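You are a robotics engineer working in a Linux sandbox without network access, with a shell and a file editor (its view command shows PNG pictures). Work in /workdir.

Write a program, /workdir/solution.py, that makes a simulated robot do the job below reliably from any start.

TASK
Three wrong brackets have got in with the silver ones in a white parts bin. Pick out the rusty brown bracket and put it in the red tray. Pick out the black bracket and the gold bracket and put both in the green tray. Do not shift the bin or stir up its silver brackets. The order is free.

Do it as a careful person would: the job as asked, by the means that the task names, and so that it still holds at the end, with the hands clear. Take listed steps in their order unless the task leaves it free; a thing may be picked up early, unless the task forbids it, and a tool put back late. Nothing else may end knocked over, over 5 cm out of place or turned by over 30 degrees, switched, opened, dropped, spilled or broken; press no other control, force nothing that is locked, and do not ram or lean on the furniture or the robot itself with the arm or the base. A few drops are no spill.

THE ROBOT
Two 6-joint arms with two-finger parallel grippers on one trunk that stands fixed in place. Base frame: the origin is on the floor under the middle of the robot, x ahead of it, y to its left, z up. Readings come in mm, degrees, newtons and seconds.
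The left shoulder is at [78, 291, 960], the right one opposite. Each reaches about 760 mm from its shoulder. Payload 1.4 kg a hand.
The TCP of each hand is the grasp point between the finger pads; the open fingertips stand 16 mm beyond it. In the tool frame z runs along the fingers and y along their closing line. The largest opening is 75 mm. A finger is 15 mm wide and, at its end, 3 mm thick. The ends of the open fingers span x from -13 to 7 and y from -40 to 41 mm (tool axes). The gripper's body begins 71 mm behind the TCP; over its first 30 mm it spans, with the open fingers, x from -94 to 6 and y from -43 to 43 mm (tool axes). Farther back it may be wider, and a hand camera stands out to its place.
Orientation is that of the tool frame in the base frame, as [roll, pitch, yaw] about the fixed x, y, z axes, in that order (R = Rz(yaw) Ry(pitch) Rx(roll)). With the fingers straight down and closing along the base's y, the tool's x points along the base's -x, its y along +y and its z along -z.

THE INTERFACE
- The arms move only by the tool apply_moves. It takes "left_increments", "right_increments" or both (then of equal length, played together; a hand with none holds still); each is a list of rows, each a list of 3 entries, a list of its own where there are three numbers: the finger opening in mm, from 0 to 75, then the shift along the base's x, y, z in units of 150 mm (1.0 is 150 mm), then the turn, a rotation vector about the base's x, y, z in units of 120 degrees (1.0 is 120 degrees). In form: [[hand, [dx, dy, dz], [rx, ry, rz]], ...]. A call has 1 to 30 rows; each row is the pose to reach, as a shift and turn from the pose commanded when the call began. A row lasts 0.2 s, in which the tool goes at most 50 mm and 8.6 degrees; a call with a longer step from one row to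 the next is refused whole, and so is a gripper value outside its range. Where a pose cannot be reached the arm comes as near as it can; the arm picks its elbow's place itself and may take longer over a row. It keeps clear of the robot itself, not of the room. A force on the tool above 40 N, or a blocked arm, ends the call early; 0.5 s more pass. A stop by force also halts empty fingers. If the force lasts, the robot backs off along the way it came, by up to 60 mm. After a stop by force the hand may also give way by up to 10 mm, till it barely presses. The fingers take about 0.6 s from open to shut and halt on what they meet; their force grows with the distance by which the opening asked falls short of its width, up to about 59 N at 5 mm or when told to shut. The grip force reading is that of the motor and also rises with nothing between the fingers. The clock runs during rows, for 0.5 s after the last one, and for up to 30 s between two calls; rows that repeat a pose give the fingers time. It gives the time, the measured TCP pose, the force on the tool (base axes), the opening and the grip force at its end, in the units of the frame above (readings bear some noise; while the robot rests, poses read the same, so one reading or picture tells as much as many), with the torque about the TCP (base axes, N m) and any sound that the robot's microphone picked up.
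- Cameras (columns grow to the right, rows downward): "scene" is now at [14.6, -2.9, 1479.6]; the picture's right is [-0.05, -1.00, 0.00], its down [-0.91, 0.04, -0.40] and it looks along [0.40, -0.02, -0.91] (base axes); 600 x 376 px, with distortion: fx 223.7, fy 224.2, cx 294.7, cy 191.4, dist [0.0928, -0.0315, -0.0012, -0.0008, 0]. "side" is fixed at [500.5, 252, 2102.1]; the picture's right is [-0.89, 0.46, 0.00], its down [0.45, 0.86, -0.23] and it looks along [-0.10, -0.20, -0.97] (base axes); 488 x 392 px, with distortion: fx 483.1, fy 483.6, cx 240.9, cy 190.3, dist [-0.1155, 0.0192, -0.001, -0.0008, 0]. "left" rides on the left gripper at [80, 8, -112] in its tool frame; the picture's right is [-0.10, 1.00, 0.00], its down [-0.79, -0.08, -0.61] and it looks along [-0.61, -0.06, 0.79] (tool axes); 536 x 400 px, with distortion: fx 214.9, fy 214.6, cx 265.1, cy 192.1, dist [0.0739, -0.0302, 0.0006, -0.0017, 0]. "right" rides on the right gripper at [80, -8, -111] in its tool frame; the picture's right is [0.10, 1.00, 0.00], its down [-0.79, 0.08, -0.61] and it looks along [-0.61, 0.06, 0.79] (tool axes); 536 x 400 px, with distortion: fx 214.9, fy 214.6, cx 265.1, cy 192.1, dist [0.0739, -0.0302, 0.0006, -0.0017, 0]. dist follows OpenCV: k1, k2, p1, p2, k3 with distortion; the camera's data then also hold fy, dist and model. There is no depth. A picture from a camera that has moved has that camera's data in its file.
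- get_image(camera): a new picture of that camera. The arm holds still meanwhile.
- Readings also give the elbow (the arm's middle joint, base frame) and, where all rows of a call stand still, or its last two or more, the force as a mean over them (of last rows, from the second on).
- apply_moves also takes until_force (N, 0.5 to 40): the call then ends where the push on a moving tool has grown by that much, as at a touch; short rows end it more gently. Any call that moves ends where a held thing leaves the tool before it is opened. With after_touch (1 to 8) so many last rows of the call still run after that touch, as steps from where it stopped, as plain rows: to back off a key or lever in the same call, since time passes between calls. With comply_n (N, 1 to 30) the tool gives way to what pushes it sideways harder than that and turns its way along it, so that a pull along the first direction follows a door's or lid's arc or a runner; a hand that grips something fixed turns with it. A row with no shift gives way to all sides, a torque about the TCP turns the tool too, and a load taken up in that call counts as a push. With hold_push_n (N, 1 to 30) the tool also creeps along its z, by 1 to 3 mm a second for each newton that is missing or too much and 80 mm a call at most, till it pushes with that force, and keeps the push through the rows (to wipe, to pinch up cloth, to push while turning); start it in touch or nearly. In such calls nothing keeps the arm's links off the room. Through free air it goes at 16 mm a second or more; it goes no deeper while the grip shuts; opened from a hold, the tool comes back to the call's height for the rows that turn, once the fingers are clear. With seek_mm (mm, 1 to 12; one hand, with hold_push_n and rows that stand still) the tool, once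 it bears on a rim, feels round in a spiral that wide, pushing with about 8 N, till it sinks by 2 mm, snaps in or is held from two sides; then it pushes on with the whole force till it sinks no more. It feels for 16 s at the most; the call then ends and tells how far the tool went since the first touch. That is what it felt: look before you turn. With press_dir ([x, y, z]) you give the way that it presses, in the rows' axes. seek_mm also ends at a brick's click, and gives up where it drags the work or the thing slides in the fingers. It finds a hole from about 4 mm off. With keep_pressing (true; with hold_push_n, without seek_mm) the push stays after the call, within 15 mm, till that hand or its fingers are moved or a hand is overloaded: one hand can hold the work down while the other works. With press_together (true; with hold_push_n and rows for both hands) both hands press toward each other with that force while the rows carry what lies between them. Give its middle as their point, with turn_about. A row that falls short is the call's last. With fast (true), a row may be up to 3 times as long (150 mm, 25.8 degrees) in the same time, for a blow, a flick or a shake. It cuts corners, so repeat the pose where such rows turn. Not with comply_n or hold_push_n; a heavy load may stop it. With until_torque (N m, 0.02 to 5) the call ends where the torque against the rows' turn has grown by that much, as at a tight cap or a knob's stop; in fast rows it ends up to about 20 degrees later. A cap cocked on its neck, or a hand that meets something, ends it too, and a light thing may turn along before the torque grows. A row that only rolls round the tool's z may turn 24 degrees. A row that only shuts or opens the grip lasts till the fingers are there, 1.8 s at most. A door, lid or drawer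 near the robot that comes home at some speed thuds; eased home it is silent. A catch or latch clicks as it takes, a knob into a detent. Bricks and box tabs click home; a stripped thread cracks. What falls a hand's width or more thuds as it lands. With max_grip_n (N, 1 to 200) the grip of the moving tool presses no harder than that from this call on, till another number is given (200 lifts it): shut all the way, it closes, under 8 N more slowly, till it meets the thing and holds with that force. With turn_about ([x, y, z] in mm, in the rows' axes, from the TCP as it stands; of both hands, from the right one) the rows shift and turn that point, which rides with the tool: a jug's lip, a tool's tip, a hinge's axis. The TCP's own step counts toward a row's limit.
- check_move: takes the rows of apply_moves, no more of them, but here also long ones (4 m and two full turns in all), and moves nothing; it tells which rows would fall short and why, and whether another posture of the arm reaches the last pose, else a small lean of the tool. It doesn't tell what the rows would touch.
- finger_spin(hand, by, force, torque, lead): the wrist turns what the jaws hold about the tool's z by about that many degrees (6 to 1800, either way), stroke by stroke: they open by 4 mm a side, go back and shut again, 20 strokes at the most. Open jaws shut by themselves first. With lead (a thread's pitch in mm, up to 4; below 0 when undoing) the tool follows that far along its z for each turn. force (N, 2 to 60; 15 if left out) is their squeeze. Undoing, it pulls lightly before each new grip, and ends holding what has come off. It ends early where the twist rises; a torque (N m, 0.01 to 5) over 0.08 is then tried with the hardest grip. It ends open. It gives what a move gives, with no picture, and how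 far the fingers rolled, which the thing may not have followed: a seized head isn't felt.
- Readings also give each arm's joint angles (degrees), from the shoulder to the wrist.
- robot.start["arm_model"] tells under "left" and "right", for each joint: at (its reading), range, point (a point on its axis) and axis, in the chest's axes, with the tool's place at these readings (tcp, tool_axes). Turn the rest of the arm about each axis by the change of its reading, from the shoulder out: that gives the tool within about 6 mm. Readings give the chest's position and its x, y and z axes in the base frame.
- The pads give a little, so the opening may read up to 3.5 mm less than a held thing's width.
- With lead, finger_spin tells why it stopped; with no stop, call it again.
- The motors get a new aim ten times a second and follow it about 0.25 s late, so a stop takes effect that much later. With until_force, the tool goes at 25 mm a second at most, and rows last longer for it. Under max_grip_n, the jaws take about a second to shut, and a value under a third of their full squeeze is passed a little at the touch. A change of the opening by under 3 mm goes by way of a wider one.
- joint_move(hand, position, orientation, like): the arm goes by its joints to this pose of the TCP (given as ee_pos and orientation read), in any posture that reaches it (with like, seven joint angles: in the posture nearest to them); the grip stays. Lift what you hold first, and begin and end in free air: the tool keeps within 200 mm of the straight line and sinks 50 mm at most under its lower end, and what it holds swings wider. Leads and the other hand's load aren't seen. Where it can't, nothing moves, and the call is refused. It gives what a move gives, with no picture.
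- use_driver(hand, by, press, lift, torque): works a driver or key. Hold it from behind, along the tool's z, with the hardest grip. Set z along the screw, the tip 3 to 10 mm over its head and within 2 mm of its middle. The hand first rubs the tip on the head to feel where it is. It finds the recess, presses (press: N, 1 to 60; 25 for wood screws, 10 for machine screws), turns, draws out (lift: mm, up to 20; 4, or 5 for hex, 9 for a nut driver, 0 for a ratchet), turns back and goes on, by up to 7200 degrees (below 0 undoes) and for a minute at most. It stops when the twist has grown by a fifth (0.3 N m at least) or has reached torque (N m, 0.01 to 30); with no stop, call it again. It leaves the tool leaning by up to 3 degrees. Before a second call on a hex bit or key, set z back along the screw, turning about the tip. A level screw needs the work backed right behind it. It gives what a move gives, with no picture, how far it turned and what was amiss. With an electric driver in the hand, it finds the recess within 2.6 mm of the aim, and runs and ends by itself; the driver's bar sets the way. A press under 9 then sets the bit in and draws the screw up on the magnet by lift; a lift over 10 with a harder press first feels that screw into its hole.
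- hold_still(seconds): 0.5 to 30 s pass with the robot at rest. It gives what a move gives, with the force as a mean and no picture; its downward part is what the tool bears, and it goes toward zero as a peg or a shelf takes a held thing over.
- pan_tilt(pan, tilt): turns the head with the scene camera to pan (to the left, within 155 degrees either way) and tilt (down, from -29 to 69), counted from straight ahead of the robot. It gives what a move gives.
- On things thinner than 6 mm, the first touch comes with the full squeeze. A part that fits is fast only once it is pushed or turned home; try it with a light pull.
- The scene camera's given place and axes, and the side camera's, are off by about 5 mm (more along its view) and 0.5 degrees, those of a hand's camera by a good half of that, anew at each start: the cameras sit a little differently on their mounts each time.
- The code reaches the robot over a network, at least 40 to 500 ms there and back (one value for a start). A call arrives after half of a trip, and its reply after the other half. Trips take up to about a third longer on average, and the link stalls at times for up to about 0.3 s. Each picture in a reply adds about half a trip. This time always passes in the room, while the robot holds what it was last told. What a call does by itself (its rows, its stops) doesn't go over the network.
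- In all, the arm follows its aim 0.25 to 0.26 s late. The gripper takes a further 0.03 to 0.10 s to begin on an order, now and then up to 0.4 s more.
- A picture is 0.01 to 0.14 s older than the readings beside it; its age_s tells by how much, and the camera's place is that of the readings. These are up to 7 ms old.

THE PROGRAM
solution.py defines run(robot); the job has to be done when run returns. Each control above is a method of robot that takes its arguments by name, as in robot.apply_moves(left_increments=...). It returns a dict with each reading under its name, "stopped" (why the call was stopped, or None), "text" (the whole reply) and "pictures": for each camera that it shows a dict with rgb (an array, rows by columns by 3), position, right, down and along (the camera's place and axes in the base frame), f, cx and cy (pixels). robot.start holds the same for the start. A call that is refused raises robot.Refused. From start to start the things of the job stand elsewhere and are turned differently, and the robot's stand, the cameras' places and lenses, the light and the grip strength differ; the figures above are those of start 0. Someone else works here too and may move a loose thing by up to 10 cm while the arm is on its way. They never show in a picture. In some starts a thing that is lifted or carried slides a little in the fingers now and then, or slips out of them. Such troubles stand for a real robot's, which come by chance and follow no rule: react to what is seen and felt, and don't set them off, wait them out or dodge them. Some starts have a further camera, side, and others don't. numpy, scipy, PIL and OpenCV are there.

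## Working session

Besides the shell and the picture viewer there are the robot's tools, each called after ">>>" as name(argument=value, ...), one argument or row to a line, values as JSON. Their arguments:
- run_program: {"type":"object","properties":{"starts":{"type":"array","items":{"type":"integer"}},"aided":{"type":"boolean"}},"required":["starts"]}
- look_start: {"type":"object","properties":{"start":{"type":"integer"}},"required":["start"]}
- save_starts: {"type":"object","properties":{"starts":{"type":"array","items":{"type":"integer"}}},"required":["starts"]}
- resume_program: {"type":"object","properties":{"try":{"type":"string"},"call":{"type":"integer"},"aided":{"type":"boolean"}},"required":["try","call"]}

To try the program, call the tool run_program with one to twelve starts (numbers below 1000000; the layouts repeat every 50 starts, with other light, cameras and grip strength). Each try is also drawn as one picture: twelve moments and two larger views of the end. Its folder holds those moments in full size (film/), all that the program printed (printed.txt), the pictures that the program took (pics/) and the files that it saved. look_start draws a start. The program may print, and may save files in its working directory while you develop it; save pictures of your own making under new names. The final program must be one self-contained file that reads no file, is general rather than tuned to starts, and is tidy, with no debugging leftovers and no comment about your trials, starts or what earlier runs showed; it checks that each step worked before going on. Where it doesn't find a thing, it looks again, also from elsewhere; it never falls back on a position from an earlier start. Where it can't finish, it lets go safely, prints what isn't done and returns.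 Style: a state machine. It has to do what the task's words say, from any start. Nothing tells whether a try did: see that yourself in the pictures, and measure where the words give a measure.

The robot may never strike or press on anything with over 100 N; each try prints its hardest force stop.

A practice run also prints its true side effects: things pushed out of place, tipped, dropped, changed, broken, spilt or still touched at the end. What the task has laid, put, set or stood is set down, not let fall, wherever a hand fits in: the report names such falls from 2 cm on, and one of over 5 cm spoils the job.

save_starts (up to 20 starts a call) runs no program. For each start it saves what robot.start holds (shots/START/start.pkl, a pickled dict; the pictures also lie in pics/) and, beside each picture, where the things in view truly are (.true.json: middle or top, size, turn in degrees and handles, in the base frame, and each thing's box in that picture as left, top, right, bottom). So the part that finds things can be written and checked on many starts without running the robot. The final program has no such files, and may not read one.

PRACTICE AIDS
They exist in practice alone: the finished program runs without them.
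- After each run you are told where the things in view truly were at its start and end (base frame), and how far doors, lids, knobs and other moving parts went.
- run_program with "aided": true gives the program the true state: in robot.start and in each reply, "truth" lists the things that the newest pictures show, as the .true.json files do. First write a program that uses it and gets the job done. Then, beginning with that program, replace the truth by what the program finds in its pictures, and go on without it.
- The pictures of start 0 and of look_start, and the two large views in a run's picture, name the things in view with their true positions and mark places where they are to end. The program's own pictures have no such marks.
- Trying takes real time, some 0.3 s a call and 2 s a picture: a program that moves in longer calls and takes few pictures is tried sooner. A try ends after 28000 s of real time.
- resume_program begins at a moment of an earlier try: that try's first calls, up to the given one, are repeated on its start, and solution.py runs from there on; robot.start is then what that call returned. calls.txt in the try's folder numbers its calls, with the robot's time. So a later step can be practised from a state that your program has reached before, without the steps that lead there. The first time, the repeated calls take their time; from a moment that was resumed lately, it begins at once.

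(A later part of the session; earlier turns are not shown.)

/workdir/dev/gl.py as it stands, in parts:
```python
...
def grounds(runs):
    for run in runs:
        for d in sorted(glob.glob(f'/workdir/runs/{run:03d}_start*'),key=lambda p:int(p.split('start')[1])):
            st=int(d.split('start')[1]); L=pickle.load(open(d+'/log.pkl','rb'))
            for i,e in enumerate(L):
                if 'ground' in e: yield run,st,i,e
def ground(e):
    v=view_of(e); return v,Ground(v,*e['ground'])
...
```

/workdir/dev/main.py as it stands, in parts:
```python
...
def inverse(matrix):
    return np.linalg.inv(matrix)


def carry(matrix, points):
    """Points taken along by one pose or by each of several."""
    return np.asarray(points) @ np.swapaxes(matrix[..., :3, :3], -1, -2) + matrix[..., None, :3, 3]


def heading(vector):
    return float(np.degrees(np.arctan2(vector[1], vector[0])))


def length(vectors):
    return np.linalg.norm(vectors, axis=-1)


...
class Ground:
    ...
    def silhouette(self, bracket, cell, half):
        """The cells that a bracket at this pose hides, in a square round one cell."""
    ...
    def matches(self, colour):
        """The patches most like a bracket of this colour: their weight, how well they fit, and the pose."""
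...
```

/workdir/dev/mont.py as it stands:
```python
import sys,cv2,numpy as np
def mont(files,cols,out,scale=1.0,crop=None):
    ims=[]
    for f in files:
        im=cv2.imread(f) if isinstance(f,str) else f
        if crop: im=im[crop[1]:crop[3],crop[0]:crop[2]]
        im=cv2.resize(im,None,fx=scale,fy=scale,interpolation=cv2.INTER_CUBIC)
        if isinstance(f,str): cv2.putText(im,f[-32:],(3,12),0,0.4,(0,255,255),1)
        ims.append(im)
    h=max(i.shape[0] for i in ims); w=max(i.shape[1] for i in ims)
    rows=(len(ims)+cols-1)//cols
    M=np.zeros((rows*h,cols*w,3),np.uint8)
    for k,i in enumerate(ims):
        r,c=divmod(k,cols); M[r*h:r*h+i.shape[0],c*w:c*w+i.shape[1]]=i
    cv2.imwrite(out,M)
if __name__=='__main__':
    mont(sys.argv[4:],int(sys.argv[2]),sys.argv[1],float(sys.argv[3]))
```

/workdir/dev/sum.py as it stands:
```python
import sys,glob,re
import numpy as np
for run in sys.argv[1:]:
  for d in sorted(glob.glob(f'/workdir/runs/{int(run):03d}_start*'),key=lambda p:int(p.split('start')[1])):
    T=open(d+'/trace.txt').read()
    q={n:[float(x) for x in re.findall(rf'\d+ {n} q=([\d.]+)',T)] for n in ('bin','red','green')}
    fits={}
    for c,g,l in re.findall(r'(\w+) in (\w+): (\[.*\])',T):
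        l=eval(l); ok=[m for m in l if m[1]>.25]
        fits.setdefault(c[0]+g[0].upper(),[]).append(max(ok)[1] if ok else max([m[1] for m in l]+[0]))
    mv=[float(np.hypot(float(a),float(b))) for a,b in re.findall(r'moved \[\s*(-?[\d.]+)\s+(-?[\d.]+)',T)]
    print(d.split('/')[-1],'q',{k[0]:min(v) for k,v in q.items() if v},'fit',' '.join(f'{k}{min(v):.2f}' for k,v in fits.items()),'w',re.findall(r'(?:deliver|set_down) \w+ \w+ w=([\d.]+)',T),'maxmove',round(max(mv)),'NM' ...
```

```bash
cd /workdir; python dev/sum.py 15; cat dev/tr.py; python dev/tr.py 15 84 | cut -c1-220 | head -150
```

```text
015_start71 q {'b': 0.75, 'r': 0.91, 'g': 0.73} fit rB0.68 gB0.75 bB0.51 rR0.59 gG0.90 bG0.78 w ['13.5', '13.5', '13.8', '13.8', '13.5', '13.5'] maxmove 16 NM 0 steerF 0 !! 0 snd 0
015_start73 q {'b': 0.78, 'r': 0.96, 'g': 0.91} fit rB0.61 gB0.68 bB0.52 rR0.74 gG0.87 bG0.71 w ['13.7', '13.7', '13.3', '13.3', '13.7', '13.7'] maxmove 30 NM 0 steerF 0 !! 0 snd 0
015_start75 q {'b': 0.72, 'r': 0.88, 'g': 0.84} fit rB0.63 gB0.67 bB0.26 rR0.45 gG0.77 bG0.42 w ['13.3', '13.3', '13.5', '13.5', '13.5', '13.5'] maxmove 30 NM 0 steerF 0 !! 0 snd 0
015_start76 q {'b': 0.79, 'r': 0.84, 'g': 0.88} fit rB0.62 gB0.68 bB0.50 rR0.72 gG0.87 bG0.80 w ['13.6', '13.6', '13.5', '13.5', '13.4', '13.4'] maxmove 10 NM 0 steerF 0 !! 0 snd 0
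015_start77 q {'b': 0.69, 'r': 0.86, 'g': 0.7} fit rB0.34 gB0.67 bB0.52 rR0.66 gG0.79 bG0.29 w ['13.2', '13.2', '13.7', '13.7', '13.6', '13.6'] maxmove 12 NM 0 steerF 0 !! 0 snd 0
015_start79 q {'b': 0.76, 'r': 0.9, 'g': 0.88} fit rB0.56 gB0.70 bB0.58 rR0.48 gG0.75 bG0.66 w ['13.7', '13.7', '13.6', '13.6', '13.5', '13.5'] maxmove 17 NM 0 steerF 0 !! 0 snd 0
015_start80 q {'b': 0.82, 'r': 0.92, 'g': 0.85} fit rB0.62 gB0.68 bB0.58 rR0.64 gG0.72 bG0.56 w ['13.6', '13.5', '13.5', '13.5', '13.5', '13.5'] maxmove 13 NM 0 steerF 0 !! 0 snd 0
015_start81 q {'b': 0.78, 'r': 0.94, 'g': 0.89} fit rB0.68 gB0.76 bB0.51 rR0.68 gG0.93 bG0.59 w ['13.4', '13.4', '13.7', '13.6', '13.5', '13.5'] maxmove 27 NM 0 steerF 0 !! 0 snd 0
015_start82 q {'b': 0.8, 'r': 0.9, 'g': 0.91} fit rB0.62 gB0.69 bB0.60 rR0.68 gG0.31 bG0.54 w ['13.6', '13.5', '13.3', '13.2', '13.5', '13.4'] maxmove 13 NM 0 steerF 0 !! 0 snd 0
015_start83 q {'b': 0.78, 'r': 0.91, 'g': 0.91} fit rB0.63 gB0.70 bB0.50 rR0.68 gG0.97 bG0.42 w ['13.6', '13.6', '13.5', '13.5', '13.3', '13.3'] maxmove 23 NM 0 steerF 0 !! 0 snd 0
015_start84 q {'b': 0.7, 'r': 0.94, 'g': 0.62} fit rB0.64 gB0.64 bB0.53 rR0.73 gG0.12 bG0.62 w ['13.5', '13.5', '13.4', '13.4', '13.4', '13.4', '13.5', '13.5'] maxmove 29 NM 0 steerF 1 !! 0 snd 0
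015_start85 q {'b': 0.76, 'r': 0.92, 'g': 0.71} fit rB0.44 gB0.69 bB0.50 rR0.57 gG0.82 bG0.63 w ['13.3', '13.3', '13.6', '13.6', '13.4', '13.4'] maxmove 10 NM 0 steerF 0 !! 0 snd 0
import sys,re,glob,pickle
run,st=int(sys.argv[1]),int(sys.argv[2]); lo,hi=(int(sys.argv[3]),int(sys.argv[4])) if len(sys.argv)>4 else (0,9999)
d=f'/workdir/runs/{run:03d}_start{st}'; L=pickle.load(open(d+'/log.pkl','rb')); i=0; last={}
out=[]
for l in open(d+'/trace.txt'):
    m=re.match(r'\s*\[?(\d+) ',l)
    if m: i=int(m.group(1))
    if not lo<=i<=hi or ' move ' in l or ' q=' in l or re.search(r'\] (choose|scout|locate|recover) ',l): continue
    l=l.strip()
    m=re.match(r'(\w+) in (\w+): (\[.*\])',l)
    if m:
        f=eval(m.group(3)); c=m.group(1); f=max([x for x in f if x[1]>.25] or f or [None],key=lambda x:x[0] if x else 0)
        T=(L[i].get('seen') or [{}])[-1].get('truth',{}).get({'gold':'yellow zinc'}.get(c,c)+' bracket')
        l=f"   {i} {c}@{m.group(2)} {f}"+(f" T{T['centre']} y{T['yaw']} t{T['tilt']}" if T and (c,str(T)) not in last else ''); last[(c,str(T))]=1
        if f is None and ' T' not in l: continue
    out.append(re.sub(r' t=[\d.]+','',l)[:170])
print('\n'.join(out))
[1] survey None None w=None
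   12 rusty@bin (832, 0.81, [-24.2, 26.8, -21.5], -2, 1.0)
   12 gold@bin (937, 0.92, [-24.2, -27.2, -21.5], 0, 1.0)
   12 black@bin (626, 0.62, [-24.2, -0.2, -21.5], 0, 1.0)
[13] approach rusty right w=23.2
   14 rusty@bin (699, 0.64, [-24.2, 26.8, -21.5], 2, 1.0)
[15] grasp rusty right w=23.2
steer bin 11.0 True [-2.1  0.4 -2.1 -0.4  0.4  0.1]
steer bin 0 True [-0.5  0.8 -0.2  0.1 -0.0  0.3]
[20] deliver rusty right w=13.5
steer red 34.0 True [-0.6 -1.0 -1.3 -0.1  0.1 -0.1]
[24] set_down rusty right w=13.5
   29 rusty@red (715, 0.76, [-1.8, -0.2, -19.5], -118, 1.0)
   37 gold@bin (982, 0.89, [-23.5, -27.2, -21.5], 0, 1.0)
   37 black@bin (638, 0.61, [-24.2, -0.2, -21.5], 2, 1.0)
[38] approach gold left w=22.7
   39 gold@bin (706, 0.64, [-23.5, -27.2, -21.5], 0, 1.0)
[40] grasp gold left w=22.7
steer bin 11.0 True [ 0.1  0.7  0.0  0.0 -0.1  0.0]
steer bin 0 True [ 0.9  0.1  0.0 -0.2 -0.2 -0.1]
[55] deliver gold left w=13.4
steer green 34.0 True [-0.2  2.9  0.6 -0.3 -0.6  0.3]
[61] set_down gold left w=13.4
[63] deliver gold left w=13.4
steer green 34.0 False [ -9.1 -50.8  -5.4   0.6   0.2 -89.8]
steer green 34.0 True [-0.5 -0.1 -3.1  0.1  0.5 -0.1]
[73] set_down gold left w=13.4
   78 gold@green (59, 0.12, [19.2, -1.0, -17.0], 104, 0.0)
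   80 gold@green (937, 0.95, [19.2, 0.5, -19.5], -82, 1.0)
   82 black@bin (587, 0.56, [-24.2, 0.5, -21.5], 2, 1.0)
[83] approach black left w=23.4
   84 black@bin (574, 0.53, [-25.0, -0.2, -21.5], -2, 1.0)
[85] grasp black left w=23.4
steer bin 11.0 True [-0.7 -0.1 -0.1 -0.0 -0.1 -0.2]
steer bin 0 True [ 0.2 -0.5  0.3 -0.0  0.0  0.0]
[96] deliver black left w=13.5
steer green 34.0 True [-1.1  2.3 -2.2 -0.4  0.4 -0.1]
[104] set_down black left w=13.5
   109 gold@green (728, 0.73, [20.0, -0.2, -19.5], -80, 1.0)
   109 black@green (602, 0.62, [-19.0, -4.0, -19.5], -28, 1.0)
   112 rusty@red (689, 0.73, [-1.8, -0.2, -19.5], -116, 1.0)
[113] finish rusty right w=23.6
```

```bash
cd /workdir; sed -n '/^\[38 /,/^\[83 /p' runs/015_start84/trace.txt | cut -c1-230; cat dev/show.py; cat dev/gp.py
```

```text
[38 t=79.5] approach gold left w=22.7
      38 move left to [484.8 -54.1 873.4] err [-0.4 -1.2  2.7  0.0 -0.3 -0.2] trail [0.04, -0.51, 0.74, -0.42, 0.06, 0.24]
    39 bin q=0.73 moved [-0.3  1.2 -0.1] offset [-0.0 -0.1 -0.1 -1.8  1.7 -0.6] tool [483.6 -54.5 875.0]
      gold in bin: [(706, 0.64, [-23.5, -27.2, -21.5], 0, 1.0), (539, 0.69, [-12.2, -27.2, -21.9], -2, 0.9)]
[40 t=90.9] grasp gold left w=22.7
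      40 move left to [484.5 -52.9 850.4] err [-1.0  2.0 -5.3  0.5  0.6  0.0] trail [-0.15, -1.2, 0.67, -0.61, -0.14, 0.24]
    41 bin q=0.70 moved [1.4 2.3 0.1] offset [-0.0 -0.1 -0.1 -1.6  1.7 -0.7] tool [483.0 -50.2 844.6]
      42 move left to [485.9 -50.7 850.4] err [-1.3  1.7 -3.8  0.4  0.5  0.2] trail [-0.14, -1.15, 0.49, -0.68, -0.14, -0.0]
    43 bin q=0.73 moved [-0.3  0.2  0.1] offset [-0.0 -0.1 -0.1 -1.6  1.7 -0.7] tool [484.5 -48.9 846.5]
      44 move left to [485.7 -50.5 850.4] err [-0.6  0.3 -0.1 -0.1 -0.1 -0.2] trail [0.15, -0.45, -0.47, 0.12, 0.23, 0.26]
    45 bin q=0.74 moved [-0.6 -0.2 -0.2] offset [-0.0 -0.1 -0.1 -1.6  1.8 -0.7] tool [485.1 -49.9 850.4]
    steer bin 11.0 True [ 0.1  0.7  0.0  0.0 -0.1  0.0]
      46 move left to [485.0 -50.6 839.4] err [-0.8 -0.2  2.6  0.1 -0.1 -0.3] trail [0.05, 0.56, 0.37, -0.59, 0.16, 0.37]
    47 bin q=0.70 moved [-0.7 -1.8 -0.1] offset [-0.0 -0.2 -0.1 -1.6  1.7 -0.7] tool [484.2 -51.3 842.5]
      48 move left to [484.3 -52.4 839.3] err [ 2.2 -1.4  3.6 -0.5 -0.6 -0.2] trail [0.17, 0.68, -0.29, -0.07, 0.24, 0.46]
    49 bin q=0.72 moved [ 0.1 -0.2 -0.0] offset [-0.0 -0.2 -0.1 -1.6  1.7 -0.7] tool [486.7 -53.7 842.9]
      50 move left to [484.4 -52.5 839.4] err [ 0.6  0.5  2.5  0.1 -0.0  0.0] trail [0.18, 0.42, 0.37, -0.41, 0.2, 0.39]
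    51 bin q=0.70 moved [-0.1  0.0  0.1] offset [-0.0 -0.1 -0.1 -1.6  1.7 -0.7] tool [484.9 -52.1 841.7]
      52 move left to [484.3 -52.5 839.4] err [ 1.1  0.0  0.7 -0.3 -0.2 -0.1] trail [0.22, -0.5, -0.08, 0.08, 0.29, 0.49]
    53 bin q=0.73 moved [0.2 0.0 0.1] offset [-0.0 -0.1 -0.1 -1.7  1.7 -0.6] tool [485.4 -52.5 839.4]
    steer bin 0 True [ 0.9  0.1  0.0 -0.2 -0.2 -0.1]
[55 t=108.0] deliver gold left w=13.4
      55 move left to [484.6 -52.0 889.4] err [ 0.1 -0.4  1.9 -0.1 -0.0  0.3] trail [0.15, -0.16, 1.52, -0.97, 0.08, 0.12]
      56 move left to [551.2 173.2 840.2] err [ 2.5 -0.3  6.0 -0.1 -0.6 -0.1] trail [-0.17, 0.51, 0.89, -0.69, -0.18, 0.39]
      57 move left to [551.2 173.2 840.2] err [-1.5 -0.4 -0.4 -0.1  0.0  0.0] trail [-0.21, 0.64, -0.22, -0.02, -0.07, 0.22]
    58 green q=0.86 moved [-0.2 -4.0 -0.5] offset [-0.0 -0.3 -0.2 -2.2  1.7 -0.7] tool [553.0 172.1 842.8]
      59 move left to [551.1 169.0 840.2] err [-0.1  1.4  1.0  0.1 -0.3  0.0] trail [0.2, 0.75, -0.56, 0.37, 0.01, 0.41]
    60 green q=0.85 moved [ 1.5 -2.7 -0.4] offset [-0.0 -0.2 -0.2 -2.7  1.4 -0.7] tool [552.5 169.1 840.9]
    steer green 34.0 True [-0.2  2.9  0.6 -0.3 -0.6  0.3]
[61 t=121.4] set_down gold left w=13.4
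      61 move left to [552.7 166.2 806.3] err [-0.1  1.5 -1.1  0.1  0.2  0.2] trail [0.27, 0.33, 0.3, -0.39, -0.02, 0.28]
    62 green q=0.78 moved [ -4.9 -27.2 -89.1] offset [-0.0 -0.7 -0.4 -1.8  1.1 -0.3] tool [550.8 166.9 809.7]
[63 t=124.0] deliver gold left w=13.4
      63 move left to [550.8 166.9 889.5] err [-1.6 -0.9 -3.4  0.1  0.5 -0.0] trail [0.14, -0.92, -0.45, 0.18, -0.02, 0.21]
      64 move left to [542.1 109.7 840.2] err [ 0.1  1.4  0.6 -0.0 -0.2  0.1] trail [0.29, 0.8, -0.22, 0.03, 0.13, 0.37]
      65 move left to [542.1 109.7 840.2] err [-0.4  1.0  0.0  0.1 -0.0  0.0] trail [0.25, 0.8, -0.63, 0.27, -0.0, 0.42]
    66 green q=0.93 moved [ 4.1 27.9 89.7] offset [-0.0 -0.1 -0.2 -2.6  1.4 -0.6] tool [543.0 111.5 834.9]
    steer green 34.0 False [ -9.1 -50.8  -5.4   0.6   0.2 -89.8]
      67 move left to [543.0 111.5 889.4] err [ 0.5 -2.1 -1.4 -0.1 -0.1 -0.1] trail [0.05, -1.04, -0.3, 0.45, -0.01, 0.26]
      68 move left to [509.2 144.1 950.3] err [-1.3  0.0 -1.6  0.1  0.3  0.1] trail [0.18, -0.91, -0.61, 0.23, 0.08, 0.13]
    69 green q=0.89 moved [ 3.3  1.4 -0.1] offset [-0.0 -0.4 -0.3 -2.7  1.6 -0.7] tool [508.8 144.4 951.2]
      70 move left to [555.1 168.5 840.2] err [-0.8  0.7 -2.0  0.1  0.2 -0.0] trail [-0.14, 0.58, -0.14, -0.04, -0.2, 0.33]
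      71 move left to [555.1 168.5 840.2] err [-1.9 -0.6 -0.9 -0.0  0.3 -0.3] trail [0.14, -0.86, -0.67, 0.09, -0.01, 0.49]
    72 green q=0.86 moved [-2.2 -0.1 -0.3] offset [-0.0 -0.2 -0.2 -2.7  1.7 -0.8] tool [552.6 168.2 837.2]
    steer green 34.0 True [-0.5 -0.1 -3.1  0.1  0.5 -0.1]
[73 t=146.4] set_down gold left w=13.4
      73 move left to [553.0 168.3 806.3] err [-1.2 -0.8 -0.2  0.1  0.2 -0.2] trail [-0.02, 0.65, -0.03, -0.32, -0.1, 0.4]
    74 green q=0.74 moved [-1.9 -0.7  0.1] offset [-0.0 -0.2 -0.2 -2.4  1.6 -0.6] tool [550.5 167.6 806.4]
[76 t=150.9] locate gold left w=23.4
      76 move left to [550.4 167.5 887.7] err [ 0.8 -0.5  1.5 -0.1 -0.1 -0.0] trail [-0.03, -1.0, 0.06, -0.11, -0.09, 0.33]
      77 move left to [526.0 152.0 913.0] err [ 0.5 -1.2 -0.4 -0.1  0.2 -0.1] trail [0.13, -0.01, 0.89, -0.53, 0.27, 0.39]
    78 green q=0.88 moved [0.8 1.3 0.3] offset [-0.0 -0.4 -0.3 -2.4  1.6 -0.6] tool [527.0 150.5 914.1]
      gold in green: [(59, 0.12, [19.2, -1.0, -17.0], 104, 0.0)]
      79 move left to [527.9 165.6 912.6] err [ 0.6 -0.5  1.7 -0.1 -0.3  0.2] trail [-0.18, -0.69, -0.08, 0.05, -0.07, 0.19]
    80 green q=0.87 moved [3.5 3.4 0.2] offset [-0.0 -0.5 -0.4 -2.7  1.8 -0.7] tool [530.0 165.4 915.6]
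      gold in green: [(937, 0.95, [19.2, 0.5, -19.5], -82, 1.0), (927, 0.95, [19.2, 0.5, -19.5], -82, 1.0)]
[81 t=161.2] choose gold left w=23.4
[81 t=161.2] scout black left w=23.4
[81 t=161.2] locate black left w=23.4
      81 move left to [491.4  -8.5 908.5] err [ 1.2 -0.4 -0.3 -0.0 -0.0  0.1] trail [0.19, -0.17, 0.94, -0.41, 0.12, 0.25]
    82 bin q=0.77 moved [ 1.0 -1.7  0.0] offset [-0.0 -0.2 -0.2 -2.2  1.7 -0.6] tool [490.0  -7.5 904.5]
      black in bin: [(587, 0.56, [-24.2, 0.5, -21.5], 2, 1.0), (448, 0.46, [-19.0, -0.2, -21.5], 160, 1.0), (407, 0.39, [-32.5, 1.2, -21.9], 172, 0.9)]
[83 t=167.1] approach black left w=23.4
from lib import *
# show.py run:start:i,i,i ...
ims=[]
for a in sys.argv[3:]:
    run,st,idx=a.split(':'); L=load(int(run),int(st))
    for i in idx.split(','):
        i=int(i)
        while not L[i]["r"].get("pictures"): i-=1
        e=L[i]; s=(e.get('seen') or [dict(name=None,frame=None)])[-1]
        ims.append(draw(view_of(e),s['name'] if s['frame'] is not None else None,s['frame'],2,f"{st}:{i}",gamma=.8))
mont(ims,int(sys.argv[1]),'/workdir/view/a.png',float(sys.argv[2]))
from gl import *
ims=[]
for a in sys.argv[1:]:
    run,st,i,c=a.split(':'); e=load(int(run),int(st))[int(i)]; ims.append(panel(e,c,a))
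mont(ims,min(3,len(ims)),'/workdir/view/a.png',1.2)
```

```bash
cd /workdir/dev; export OMP_NUM_THREADS=1 OPENBLAS_NUM_THREADS=1; cat lib.py gl.py; python show.py 2 0.75 15:84:60,62,74,78
```

```text
import glob, os, sys, pickle, json
import numpy as np
np.set_printoptions(precision=2,suppress=True,linewidth=220,floatmode='fixed')
_src=''.join(open(f).read() for f in sorted(glob.glob('/workdir/src/[a-y]_*.py')))
open('/workdir/dev/main.py','w').write(_src)
sys.path.insert(0,'/workdir/dev')
from main import *
import main
from mont import mont
class Fake:
    def __init__(s,start): s.start=start
def shot(n): return pickle.load(open(f'/workdir/shots/{n}/start.pkl','rb'))
def load(run,start=None): return pickle.load(open(glob.glob(f'/workdir/runs/{run:03d}_start{"*" if start is None else start}')[0]+'/log.pkl','rb'))
def view_of(e,k=-1):
    v=View(list(e['r']['pictures'].values())[0])
    if e.get('seen'):
        s=e['seen'][k]; v.pose=s['view_pose']; v.covered=np.unpackbits(s['covered'])[:v.grey.size].reshape(v.grey.shape)
    return v
def draw(v,name=None,frame=None,scale=2,label='',gamma=1.0):
    im=cv2.resize((255*(v.rgb[...,::-1]/255)**gamma).astype(np.uint8),None,fx=scale,fy=scale,interpolation=cv2.INTER_CUBIC)
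    if name:
        P=(bin_outline if name=='bin' else tray_outline)(carry(inverse(frame),[v.eye])[0])[0]
        uv=v.project(P,frame)
        for u,s in zip(uv,v.sees(uv)): cv2.circle(im,tuple(((u+.5)*scale-.5).round().astype(int)),1,(255,0,255) if s else (255,255,0),-1)
    cv2.putText(im,label,(3,16),0,.6,(0,0,255),2)
    return im
from lib import *
def grounds(runs):
    for run in runs:
        for d in sorted(glob.glob(f'/workdir/runs/{run:03d}_start*'),key=lambda p:int(p.split('start')[1])):
            st=int(d.split('start')[1]); L=pickle.load(open(d+'/log.pkl','rb'))
            for i,e in enumerate(L):
                if 'ground' in e: yield run,st,i,e
def ground(e):
    v=view_of(e); return v,Ground(v,*e['ground'])
def panel(e,colour,label):
    v,G=ground(e); px=v.project(G.cells,e['ground'][1])
    rgb=np.clip(sample(v.rgb,px),0,255); rgb=(255*(rgb/255)**.7).astype(np.uint8)[...,::-1]
    g=lambda x:cv2.cvtColor(np.clip(x*127+128,0,255).astype(np.uint8),cv2.COLOR_GRAY2BGR)
    s=np.s_[35:-35,30:-30]
    im=np.hstack([rgb[s],g(G.evidence(colour))[s]]); cv2.putText(im,label,(2,10),0,.4,(0,0,255),1); return im
if __name__=='__main__':
    ims=[]
    for run,st,i,e in grounds([int(x) for x in sys.argv[2:]]):
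        for c,g,f in e.get('found',[]):
            ok=[m for m in f if m[1]>.25]; fit=max(ok,key=lambda m:m[0])[1] if ok else max([m[1] for m in f]+[0])
            if fit<float(sys.argv[1]) and g!='table': ims.append(panel(e,c,f'{st}:{i} {c} {fit:.2f}'))
    print(len(ims)); mont(ims[:20],4,'/workdir/view/a.png',1.1)
```

View /workdir/view/a.png

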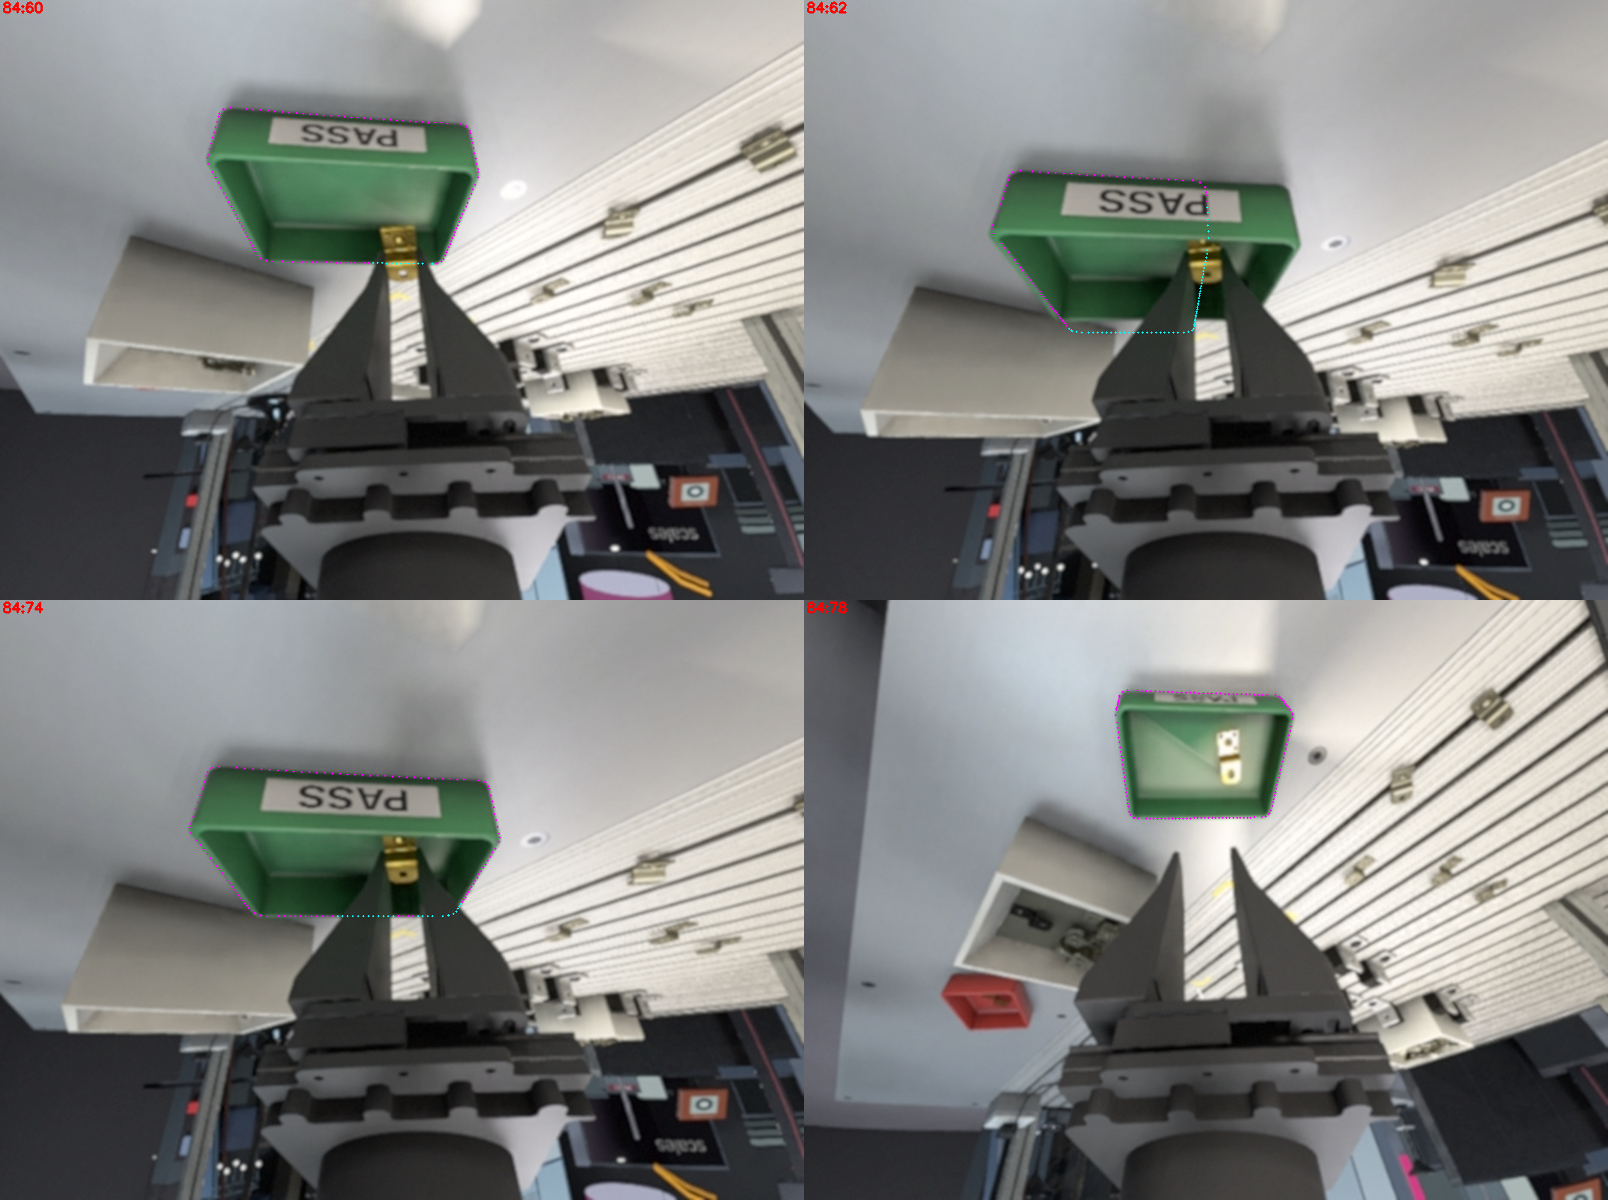

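```bash
cd /workdir/dev; export OMP_NUM_THREADS=1 OPENBLAS_NUM_THREADS=1; sed -n '1,/deliver rusty/p' ../runs/015_start77/trace.txt | grep -v ' move ' | cut -c1-230; python tr.py 15 77 | grep -n "black@green"; python tr.py 15 75 | grep black@bin;  python tr.py 15 82 | grep gold@green
```

```text
[1 t=0.0] survey None None w=None
[5 t=9.1] choose None None w=None
[5 t=9.1] scout rusty right w=74.9
    7 bin q=0.78 moved [ 9.3 -3.4 -3.5] offset [ 0.0  0.1  0.1  0.7  0.8 -0.5] tool [436.0  18.2 962.8]
    9 red q=0.96 moved [ 4.3 -2.6 -2.2] offset [-0.0 -0.0  0.0  0.8  0.5 -0.5] tool [ 454.3 -187.6  922.0]
[10 t=24.1] locate rusty right w=23.1
    11 bin q=0.78 moved [-1.7  0.7 -0.0] offset [-0.0  0.3  0.2  0.7  0.7 -0.6] tool [459.7  32.6 939.7]
      rusty in bin: [(706, 0.67, [-23.5, 26.8, -21.5], -4, 1.0), (667, 0.71, [-25.8, 24.5, -19.0], 176, 0.0)]
      gold in bin: [(806, 0.8, [-25.0, -27.2, -21.5], -2, 1.0), (775, 0.75, [-22.8, -27.2, -21.5], -2, 1.0)]
      black in bin: [(590, 0.56, [-23.5, -0.2, -21.5], -2, 1.0), (488, 0.52, [-21.2, 0.5, -21.9], 22, 0.9)]
[12 t=28.6] approach rusty right w=23.1
    13 bin q=0.76 moved [-6.6  1.4  0.8] offset [ 0.0  0.3  0.2  1.8 -0.1 -0.9] tool [464.3  92.9 865.5]
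      rusty in bin: [(349, 0.54, [-13.0, 26.8, -21.5], 178, 1.0)]
    16 bin q=0.76 moved [ 1.8 -3.0 -0.2] offset [ 0.0  0.3  0.2  1.9  0.1 -1.0] tool [469.1  94.5 872.1]
      rusty in bin: [(389, 0.34, [-22.8, 26.8, -21.5], 2, 1.0), (324, 0.53, [-9.2, 27.5, -21.9], 2, 0.9)]
[17 t=44.5] grasp rusty right w=23.1
    18 bin q=0.69 moved [ 0.1  1.3 -0.2] offset [ 0.0  0.2  0.2  1.8  0.2 -1.0] tool [472.8  95.4 849.4]
    steer bin 11.0 True [ 0.5 -0.2 -0.6  0.0 -0.1 -0.0]
    20 bin q=0.73 moved [-0.6 -0.5  0.2] offset [ 0.0  0.2  0.2  1.9  0.2 -1.1] tool [473.0  95.1 838.9]
    steer bin 0 True [ 1.3  0.0 -0.1 -0.4 -0.1  0.0]
[22 t=53.0] deliver rusty right w=13.2
36:   81 black@green (246, 0.29, [22.2, -0.2, -19.5], 166, 1.0)
   11 black@bin (617, 0.58, [-24.2, -0.2, -21.5], -2, 1.0)
   36 black@bin (166, 0.26, [-24.2, 2.0, -19.0], 12, 0.0)
   57 black@bin (534, 0.51, [-27.2, 0.5, -21.5], 0, 1.0)
   59 black@bin (607, 0.56, [-24.2, -0.2, -21.5], 0, 1.0)
   55 gold@green (266, 0.31, [-20.5, -3.2, -19.5], 70, 1.0)
   76 gold@green (438, 0.52, [-20.5, -2.5, -19.5], 70, 1.0)
```

```bash
cd /workdir/dev; export OMP_NUM_THREADS=1 OPENBLAS_NUM_THREADS=1; python tr.py 15 77 22 34; python gp.py 15:77:11:rusty 15:77:13:rusty 15:77:16:rusty 15:77:81:black 15:75:36:black 15:75:57:black 15:82:55:gold 15:84:78:gold
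```

```text
[22] deliver rusty right w=13.2
steer red 34.0 True [ 1.9 -1.2  0.3  0.1 -0.1 -0.1]
[28] set_down rusty right w=13.2
   33 rusty@red (609, 0.66, [-13.8, 0.5, -19.5], 2, 1.0)
```

View /workdir/view/a.png

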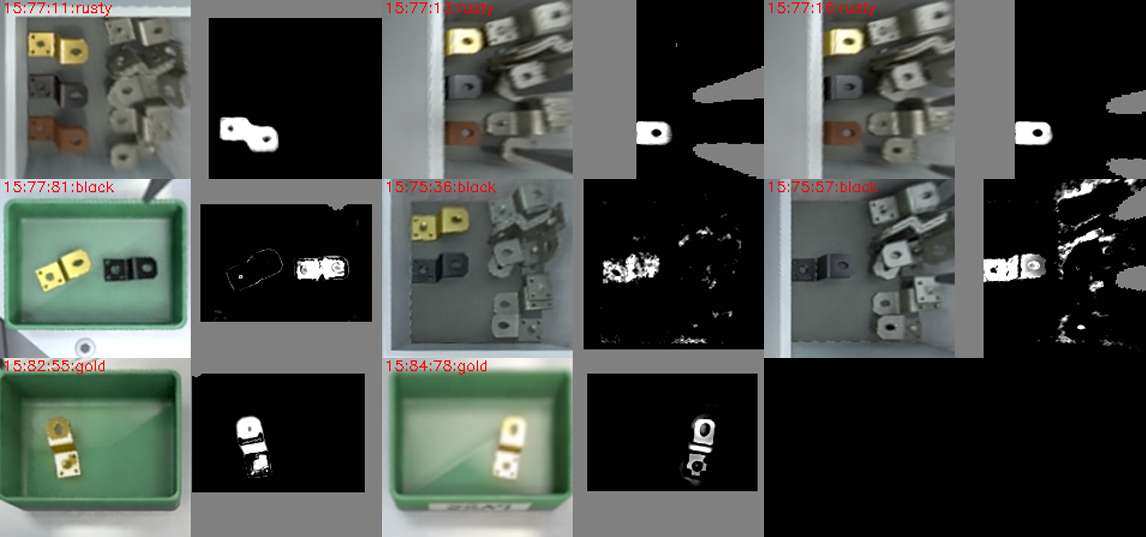

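```bash
cd /workdir/dev; cat t23.py; cat > ev1.py <<'EOF'
from gl import *
# pose errors of logged finds in the bin, split by view height
REL={'rusty':27,'black':0,'gold':-27}
rows=[]
for run,st,i,e in grounds([12,13,15]):
    name,frame,places=e['ground']
    if name!='bin': continue
    s=e['seen'][-1]; low=s['tool'][2,3]<890
    for c,g,f in e.get('found',[]):
        ok=[m for m in f if m[1]>.25]
        if not ok: print(run,st,i,c,'none',low); continue
        m=max(ok,key=lambda m:m[0]); P=m[2]
        eye=carry(inverse(frame),[s['view_pose'][:3,3]])[0]
        rows.append((run,st,i,c,low,m[0],m[1],P[0,3],P[1,3],heading(P[:3,0]),P[2,2],eye))
import collections
for r in rows:
    run,st,i,c,low,w,fit,x,y,yaw,up,eye=r
    if st in (28,39,78,89): continue
    ex,ey=x+24,y-REL[c]
    if (not low and (abs(ex)>1.6 or abs(ey)>1.2 or abs(yaw)>5 or up<.95 or fit<.4)) : print(run,st,i,c,'low' if low else 'HIGH',round(w),round(fit,2),np.round([ex,ey,yaw,up],1),eye.round())
print(len(rows),sum(r[4] for r in rows))
print('low bad',sum(1 for r in rows if r[4] and r[1] not in (28,39) and abs(r[7]+24)>3))
EOF
export OMP_NUM_THREADS=1 OPENBLAS_NUM_THREADS=1; time python ev1.py
```

```text
from gl import *
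from multiprocessing import Pool
def job(a):
    run,st,i,e=a; v,G=ground(e); out=[]
    sought={c for c,_,_ in e['found']}
    for c in ('rusty','gold','black'):
        if len(sys.argv)>1 and (G.name not in sys.argv[1].split(',') or c not in sys.argv[2].split(',')): continue
        f=list(G.matches(c)); ok=[m for m in f if m[1]>.25]; b=max(ok,key=lambda m:m[0]) if ok else max(f,key=lambda m:m[1],default=(0,-1,np.eye(4)))
        out.append((run,st,i,G.name,c,c in sought,float(b[1]),b[2]))
    return out
if __name__=='__main__':
    cv2.setNumThreads(1)
    A=[(r,s,i,{k:e[k] if k!='r' else dict(pictures=e['r']['pictures']) for k in ('r','seen','ground','found')}) for r,s,i,e in grounds([12,13]) if len(sys.argv)<2 or e['ground'][0] in sys.argv[1].split(',')]
    R=sum(Pool(2).map(job,A,1),[])
    for g in ('bin','red','green'):
        for c in ('rusty','gold','black'):
            P=sorted((round(r[6],2),r[1],r[2]) for r in R if r[3:6]==(g,c,True)); N=sorted((round(r[6],2),r[1],r[2]) for r in R if r[3:6]==(g,c,False))
            if P or N: print(g,c,len(P),'weakest',P[:5],'median',P[len(P)//2][0] if P else None,'| unsought',len(N),N[-3:])
13 6 12 black none False
12 5 71 black HIGH 475 0.45 [-1.80 -0.20  0.00  1.00] [-122.00   84.00  139.00]
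12 10 13 rusty HIGH 555 0.64 [ -1.00  -2.50 174.00   0.00] [ -95.00 -129.00  163.00]
12 10 13 gold HIGH 632 0.63 [-1.80 -0.20  0.00  1.00] [ -95.00 -129.00  163.00]
12 44 40 gold HIGH 876 0.84 [-1.80 -0.20  0.00  1.00] [-134.00   50.00  181.00]
13 6 37 gold HIGH 827 0.79 [-1.80 -0.20  0.00  1.00] [-129.00   56.00  177.00]
13 13 40 gold HIGH 775 0.74 [-1.80 -0.20  0.00  1.00] [-134.00   48.00  182.00]
13 16 12 rusty HIGH 443 0.42 [ 0.50 -0.20 -6.00  1.00] [ -90.00 -143.00  156.00]
15 73 38 gold HIGH 853 0.79 [ 2.00 -0.20  0.00  1.00] [-131.00   53.00  182.00]
15 75 36 black HIGH 166 0.26 [-0.20  2.00 12.00  0.00] [-56.00 117.00 189.00]
15 75 57 black HIGH 534 0.51 [-3.20  0.50  0.00  1.00] [-118.00   52.00  124.00]
273 97
low bad 7
real	0m11.005s
user	0m0.721s
sys	0m9.213s
```

```bash
cd /workdir/dev; export OMP_NUM_THREADS=1 OPENBLAS_NUM_THREADS=1; cat > ev2.py <<'EOF'
from gl import *
for run,st,i,e in grounds([14]):
    name,frame,places=e['ground']
    if name!='table': continue
    v,G=ground(e); T=e['seen'][-1]['truth'].get('black bracket')
    light=G.tints[2]-np.median(G.tints[2][G.seen&G.floor])
    out=[]
    for w,fit,P in G.matches('black'):
        if fit<.3: continue
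        cell=np.unravel_index(length(G.cells[...,:2]-P[:2,3]).argmin(),G.seen.shape)
        m=G.silhouette(P,cell,29)>.9; win=np.s_[cell[0]-29:cell[0]+30,cell[1]-29:cell[1]+30]
        b=(cv2.dilate(m.astype(np.uint8),np.ones((13,13)))-cv2.dilate(m.astype(np.uint8),np.ones((5,5))))>0
        s=G.seen[win]; L=light[win]
        d=length((frame@P)[:2,3]-np.array(T['centre'][:2]))
        out.append(f"{'TRUE' if d<25 else 'false'} w{w:.0f} f{fit:.2f} in{np.median(L[m&s]):.2f} border{np.median(L[b&s]):.2f} unseen{1-s[b].mean():.2f}")
    if out: print(st,i,[c for c,_,_ in e['found']],out)
EOF
python ev2.py
```

```text
21 30 ['rusty'] ['false w1116 f0.47 in-0.86 border-0.68 unseen0.38', 'false w1098 f0.62 in-0.79 border-0.57 unseen0.35', 'false w1156 f0.58 in-0.80 border-0.61 unseen0.35']
21 33 ['rusty'] ['false w1066 f0.62 in-0.84 border-0.66 unseen0.34', 'false w842 f0.55 in-0.75 border-0.54 unseen0.42', 'false w1087 f0.59 in-0.79 border-0.61 unseen0.38']
21 112 ['gold'] ['false w902 f0.50 in-0.98 border-0.88 unseen0.37']
21 120 ['gold'] ['false w659 f0.64 in-0.74 border-0.47 unseen0.41', 'false w651 f0.63 in-0.74 border-0.47 unseen0.41', 'false w593 f0.48 in-0.70 border-0.50 unseen0.38']
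21 124 ['gold'] ['false w853 f0.50 in-0.91 border-0.60 unseen0.00', 'false w848 f0.54 in-0.95 border-0.69 unseen0.39', 'false w897 f0.39 in-0.93 border-0.73 unseen0.00']
21 126 ['gold'] ['false w942 f0.75 in-1.08 border-0.35 unseen0.00', 'false w594 f0.35 in-0.69 border-0.55 unseen0.13', 'false w705 f0.49 in-0.99 border-0.49 unseen0.26']
21 128 ['gold'] ['false w918 f0.50 in-1.11 border-1.10 unseen0.30', 'false w932 f0.46 in-0.99 border-0.79 unseen0.32', 'false w914 f0.44 in-1.14 border-1.00 unseen0.11']
21 151 ['gold'] ['false w638 f0.49 in-0.71 border-0.25 unseen0.05', 'false w637 f0.48 in-0.67 border-0.24 unseen0.09']
21 163 ['gold'] ['false w1026 f0.53 in-1.34 border-0.60 unseen0.16', 'false w1082 f0.65 in-1.14 border-0.52 unseen0.00', 'false w1141 f0.71 in-1.24 border-0.53 unseen0.00']
21 165 ['gold'] ['false w729 f0.60 in-1.17 border0.08 unseen0.36', 'false w1013 f0.65 in-0.96 border-0.53 unseen0.19', 'false w936 f0.31 in-1.01 border-0.87 unseen0.11']
21 167 ['gold'] ['false w788 f0.65 in-0.95 border-0.58 unseen0.38', 'false w770 f0.63 in-0.93 border-0.58 unseen0.37', 'false w429 f0.41 in-0.87 border-0.32 unseen0.23']
21 169 ['gold'] ['false w368 f0.36 in-0.99 border-0.31 unseen0.45', 'false w486 f0.50 in-1.06 border-0.37 unseen0.33']
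22 72 ['gold'] ['false w795 f0.63 in-0.77 border-0.56 unseen0.41', 'false w794 f0.61 in-0.78 border-0.57 unseen0.41', 'false w797 f0.61 in-0.79 border-0.57 unseen0.38']
22 75 ['gold'] ['false w749 f0.49 in-0.88 border-0.39 unseen0.34', 'false w576 f0.55 in-0.89 border-0.32 unseen0.36', 'false w755 f0.49 in-0.88 border-0.38 unseen0.35']
23 184 ['black'] ['TRUE w757 f0.76 in-1.43 border-0.02 unseen0.00', 'false w1050 f0.58 in-1.10 border-0.68 unseen0.25', 'false w1052 f0.54 in-1.10 border-0.76 unseen0.31']
23 187 ['black'] ['TRUE w749 f0.75 in-1.58 border0.01 unseen0.00', 'false w400 f0.37 in-0.73 border-0.30 unseen0.72', 'TRUE w782 f0.81 in-1.59 border0.01 unseen0.00']
23 191 ['black'] ['TRUE w821 f0.76 in-1.33 border-0.03 unseen0.00', 'false w1099 f0.65 in-1.16 border-0.54 unseen0.29', 'false w1070 f0.56 in-1.08 border-0.79 unseen0.40']
23 195 ['black'] ['TRUE w730 f0.76 in-1.30 border0.07 unseen0.00', 'false w388 f0.37 in-0.75 border-0.33 unseen0.71', 'TRUE w739 f0.79 in-1.30 border0.07 unseen0.00']
23 199 ['black'] ['TRUE w784 f0.72 in-1.32 border-0.00 unseen0.00', 'false w1090 f0.70 in-1.20 border-0.45 unseen0.32', 'false w1054 f0.55 in-1.04 border-0.78 unseen0.39']
23 202 ['black'] ['TRUE w727 f0.76 in-1.23 border0.07 unseen0.12', 'TRUE w711 f0.76 in-1.22 border0.06 unseen0.15']
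23 204 ['black'] ['TRUE w805 f0.74 in-1.30 border-0.01 unseen0.00', 'false w1112 f0.67 in-1.19 border-0.50 unseen0.30', 'false w1045 f0.55 in-1.05 border-0.81 unseen0.39']
23 211 ['black'] ['TRUE w921 f0.69 in-1.66 border-0.30 unseen0.00', 'false w390 f0.45 in-0.67 border0.18 unseen0.36', 'TRUE w854 f0.43 in-1.39 border-0.53 unseen0.08']
23 214 ['black'] ['TRUE w1004 f0.87 in-1.80 border-0.14 unseen0.00', 'false w1123 f0.65 in-0.97 border-0.68 unseen0.43', 'TRUE w775 f0.68 in-1.74 border-0.15 unseen0.00']
23 220 ['black'] ['TRUE w821 f0.84 in-1.39 border-0.10 unseen0.00', 'TRUE w828 f0.86 in-1.39 border-0.10 unseen0.00']
23 222 ['black'] ['TRUE w819 f0.75 in-1.29 border0.02 unseen0.00', 'false w1095 f0.70 in-1.17 border-0.45 unseen0.31', 'false w1077 f0.62 in-1.08 border-0.71 unseen0.39']
23 230 ['black'] ['TRUE w962 f0.50 in-1.39 border-0.61 unseen0.05', 'TRUE w970 f0.49 in-1.41 border-0.60 unseen0.05']
23 246 ['black'] ['false w331 f0.37 in-1.18 border-0.30 unseen0.82']
23 248 ['black'] ['false w588 f0.50 in-0.97 border-0.36 unseen0.44', 'TRUE w1010 f0.82 in-1.98 border-0.39 unseen0.00', 'false w616 f0.52 in-0.95 border-0.37 unseen0.44']
23 251 ['black'] ['false w1090 f0.70 in-1.01 border-0.64 unseen0.45', 'TRUE w1033 f0.91 in-1.71 border-0.13 unseen0.00', 'TRUE w1044 f0.91 in-1.72 border-0.13 unseen0.00']
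23 257 ['black'] ['TRUE w892 f0.86 in-1.57 border-0.17 unseen0.00', 'false w928 f0.46 in-0.82 border-0.83 unseen0.36', 'TRUE w858 f0.84 in-1.56 border-0.17 unseen0.00']
23 259 ['black'] ['TRUE w843 f0.77 in-1.38 border-0.03 unseen0.00', 'false w1081 f0.83 in-1.07 border-0.53 unseen0.46', 'false w1092 f0.83 in-1.09 border-0.51 unseen0.43']
23 268 ['black'] ['TRUE w762 f0.76 in-1.26 border-0.20 unseen0.20', 'TRUE w598 f0.56 in-1.23 border-0.32 unseen0.30']
23 271 ['black'] ['false w1090 f0.72 in-0.97 border-0.62 unseen0.45', 'TRUE w1026 f0.90 in-1.72 border-0.18 unseen0.00', 'false w1107 f0.83 in-0.91 border-0.47 unseen0.49']
```

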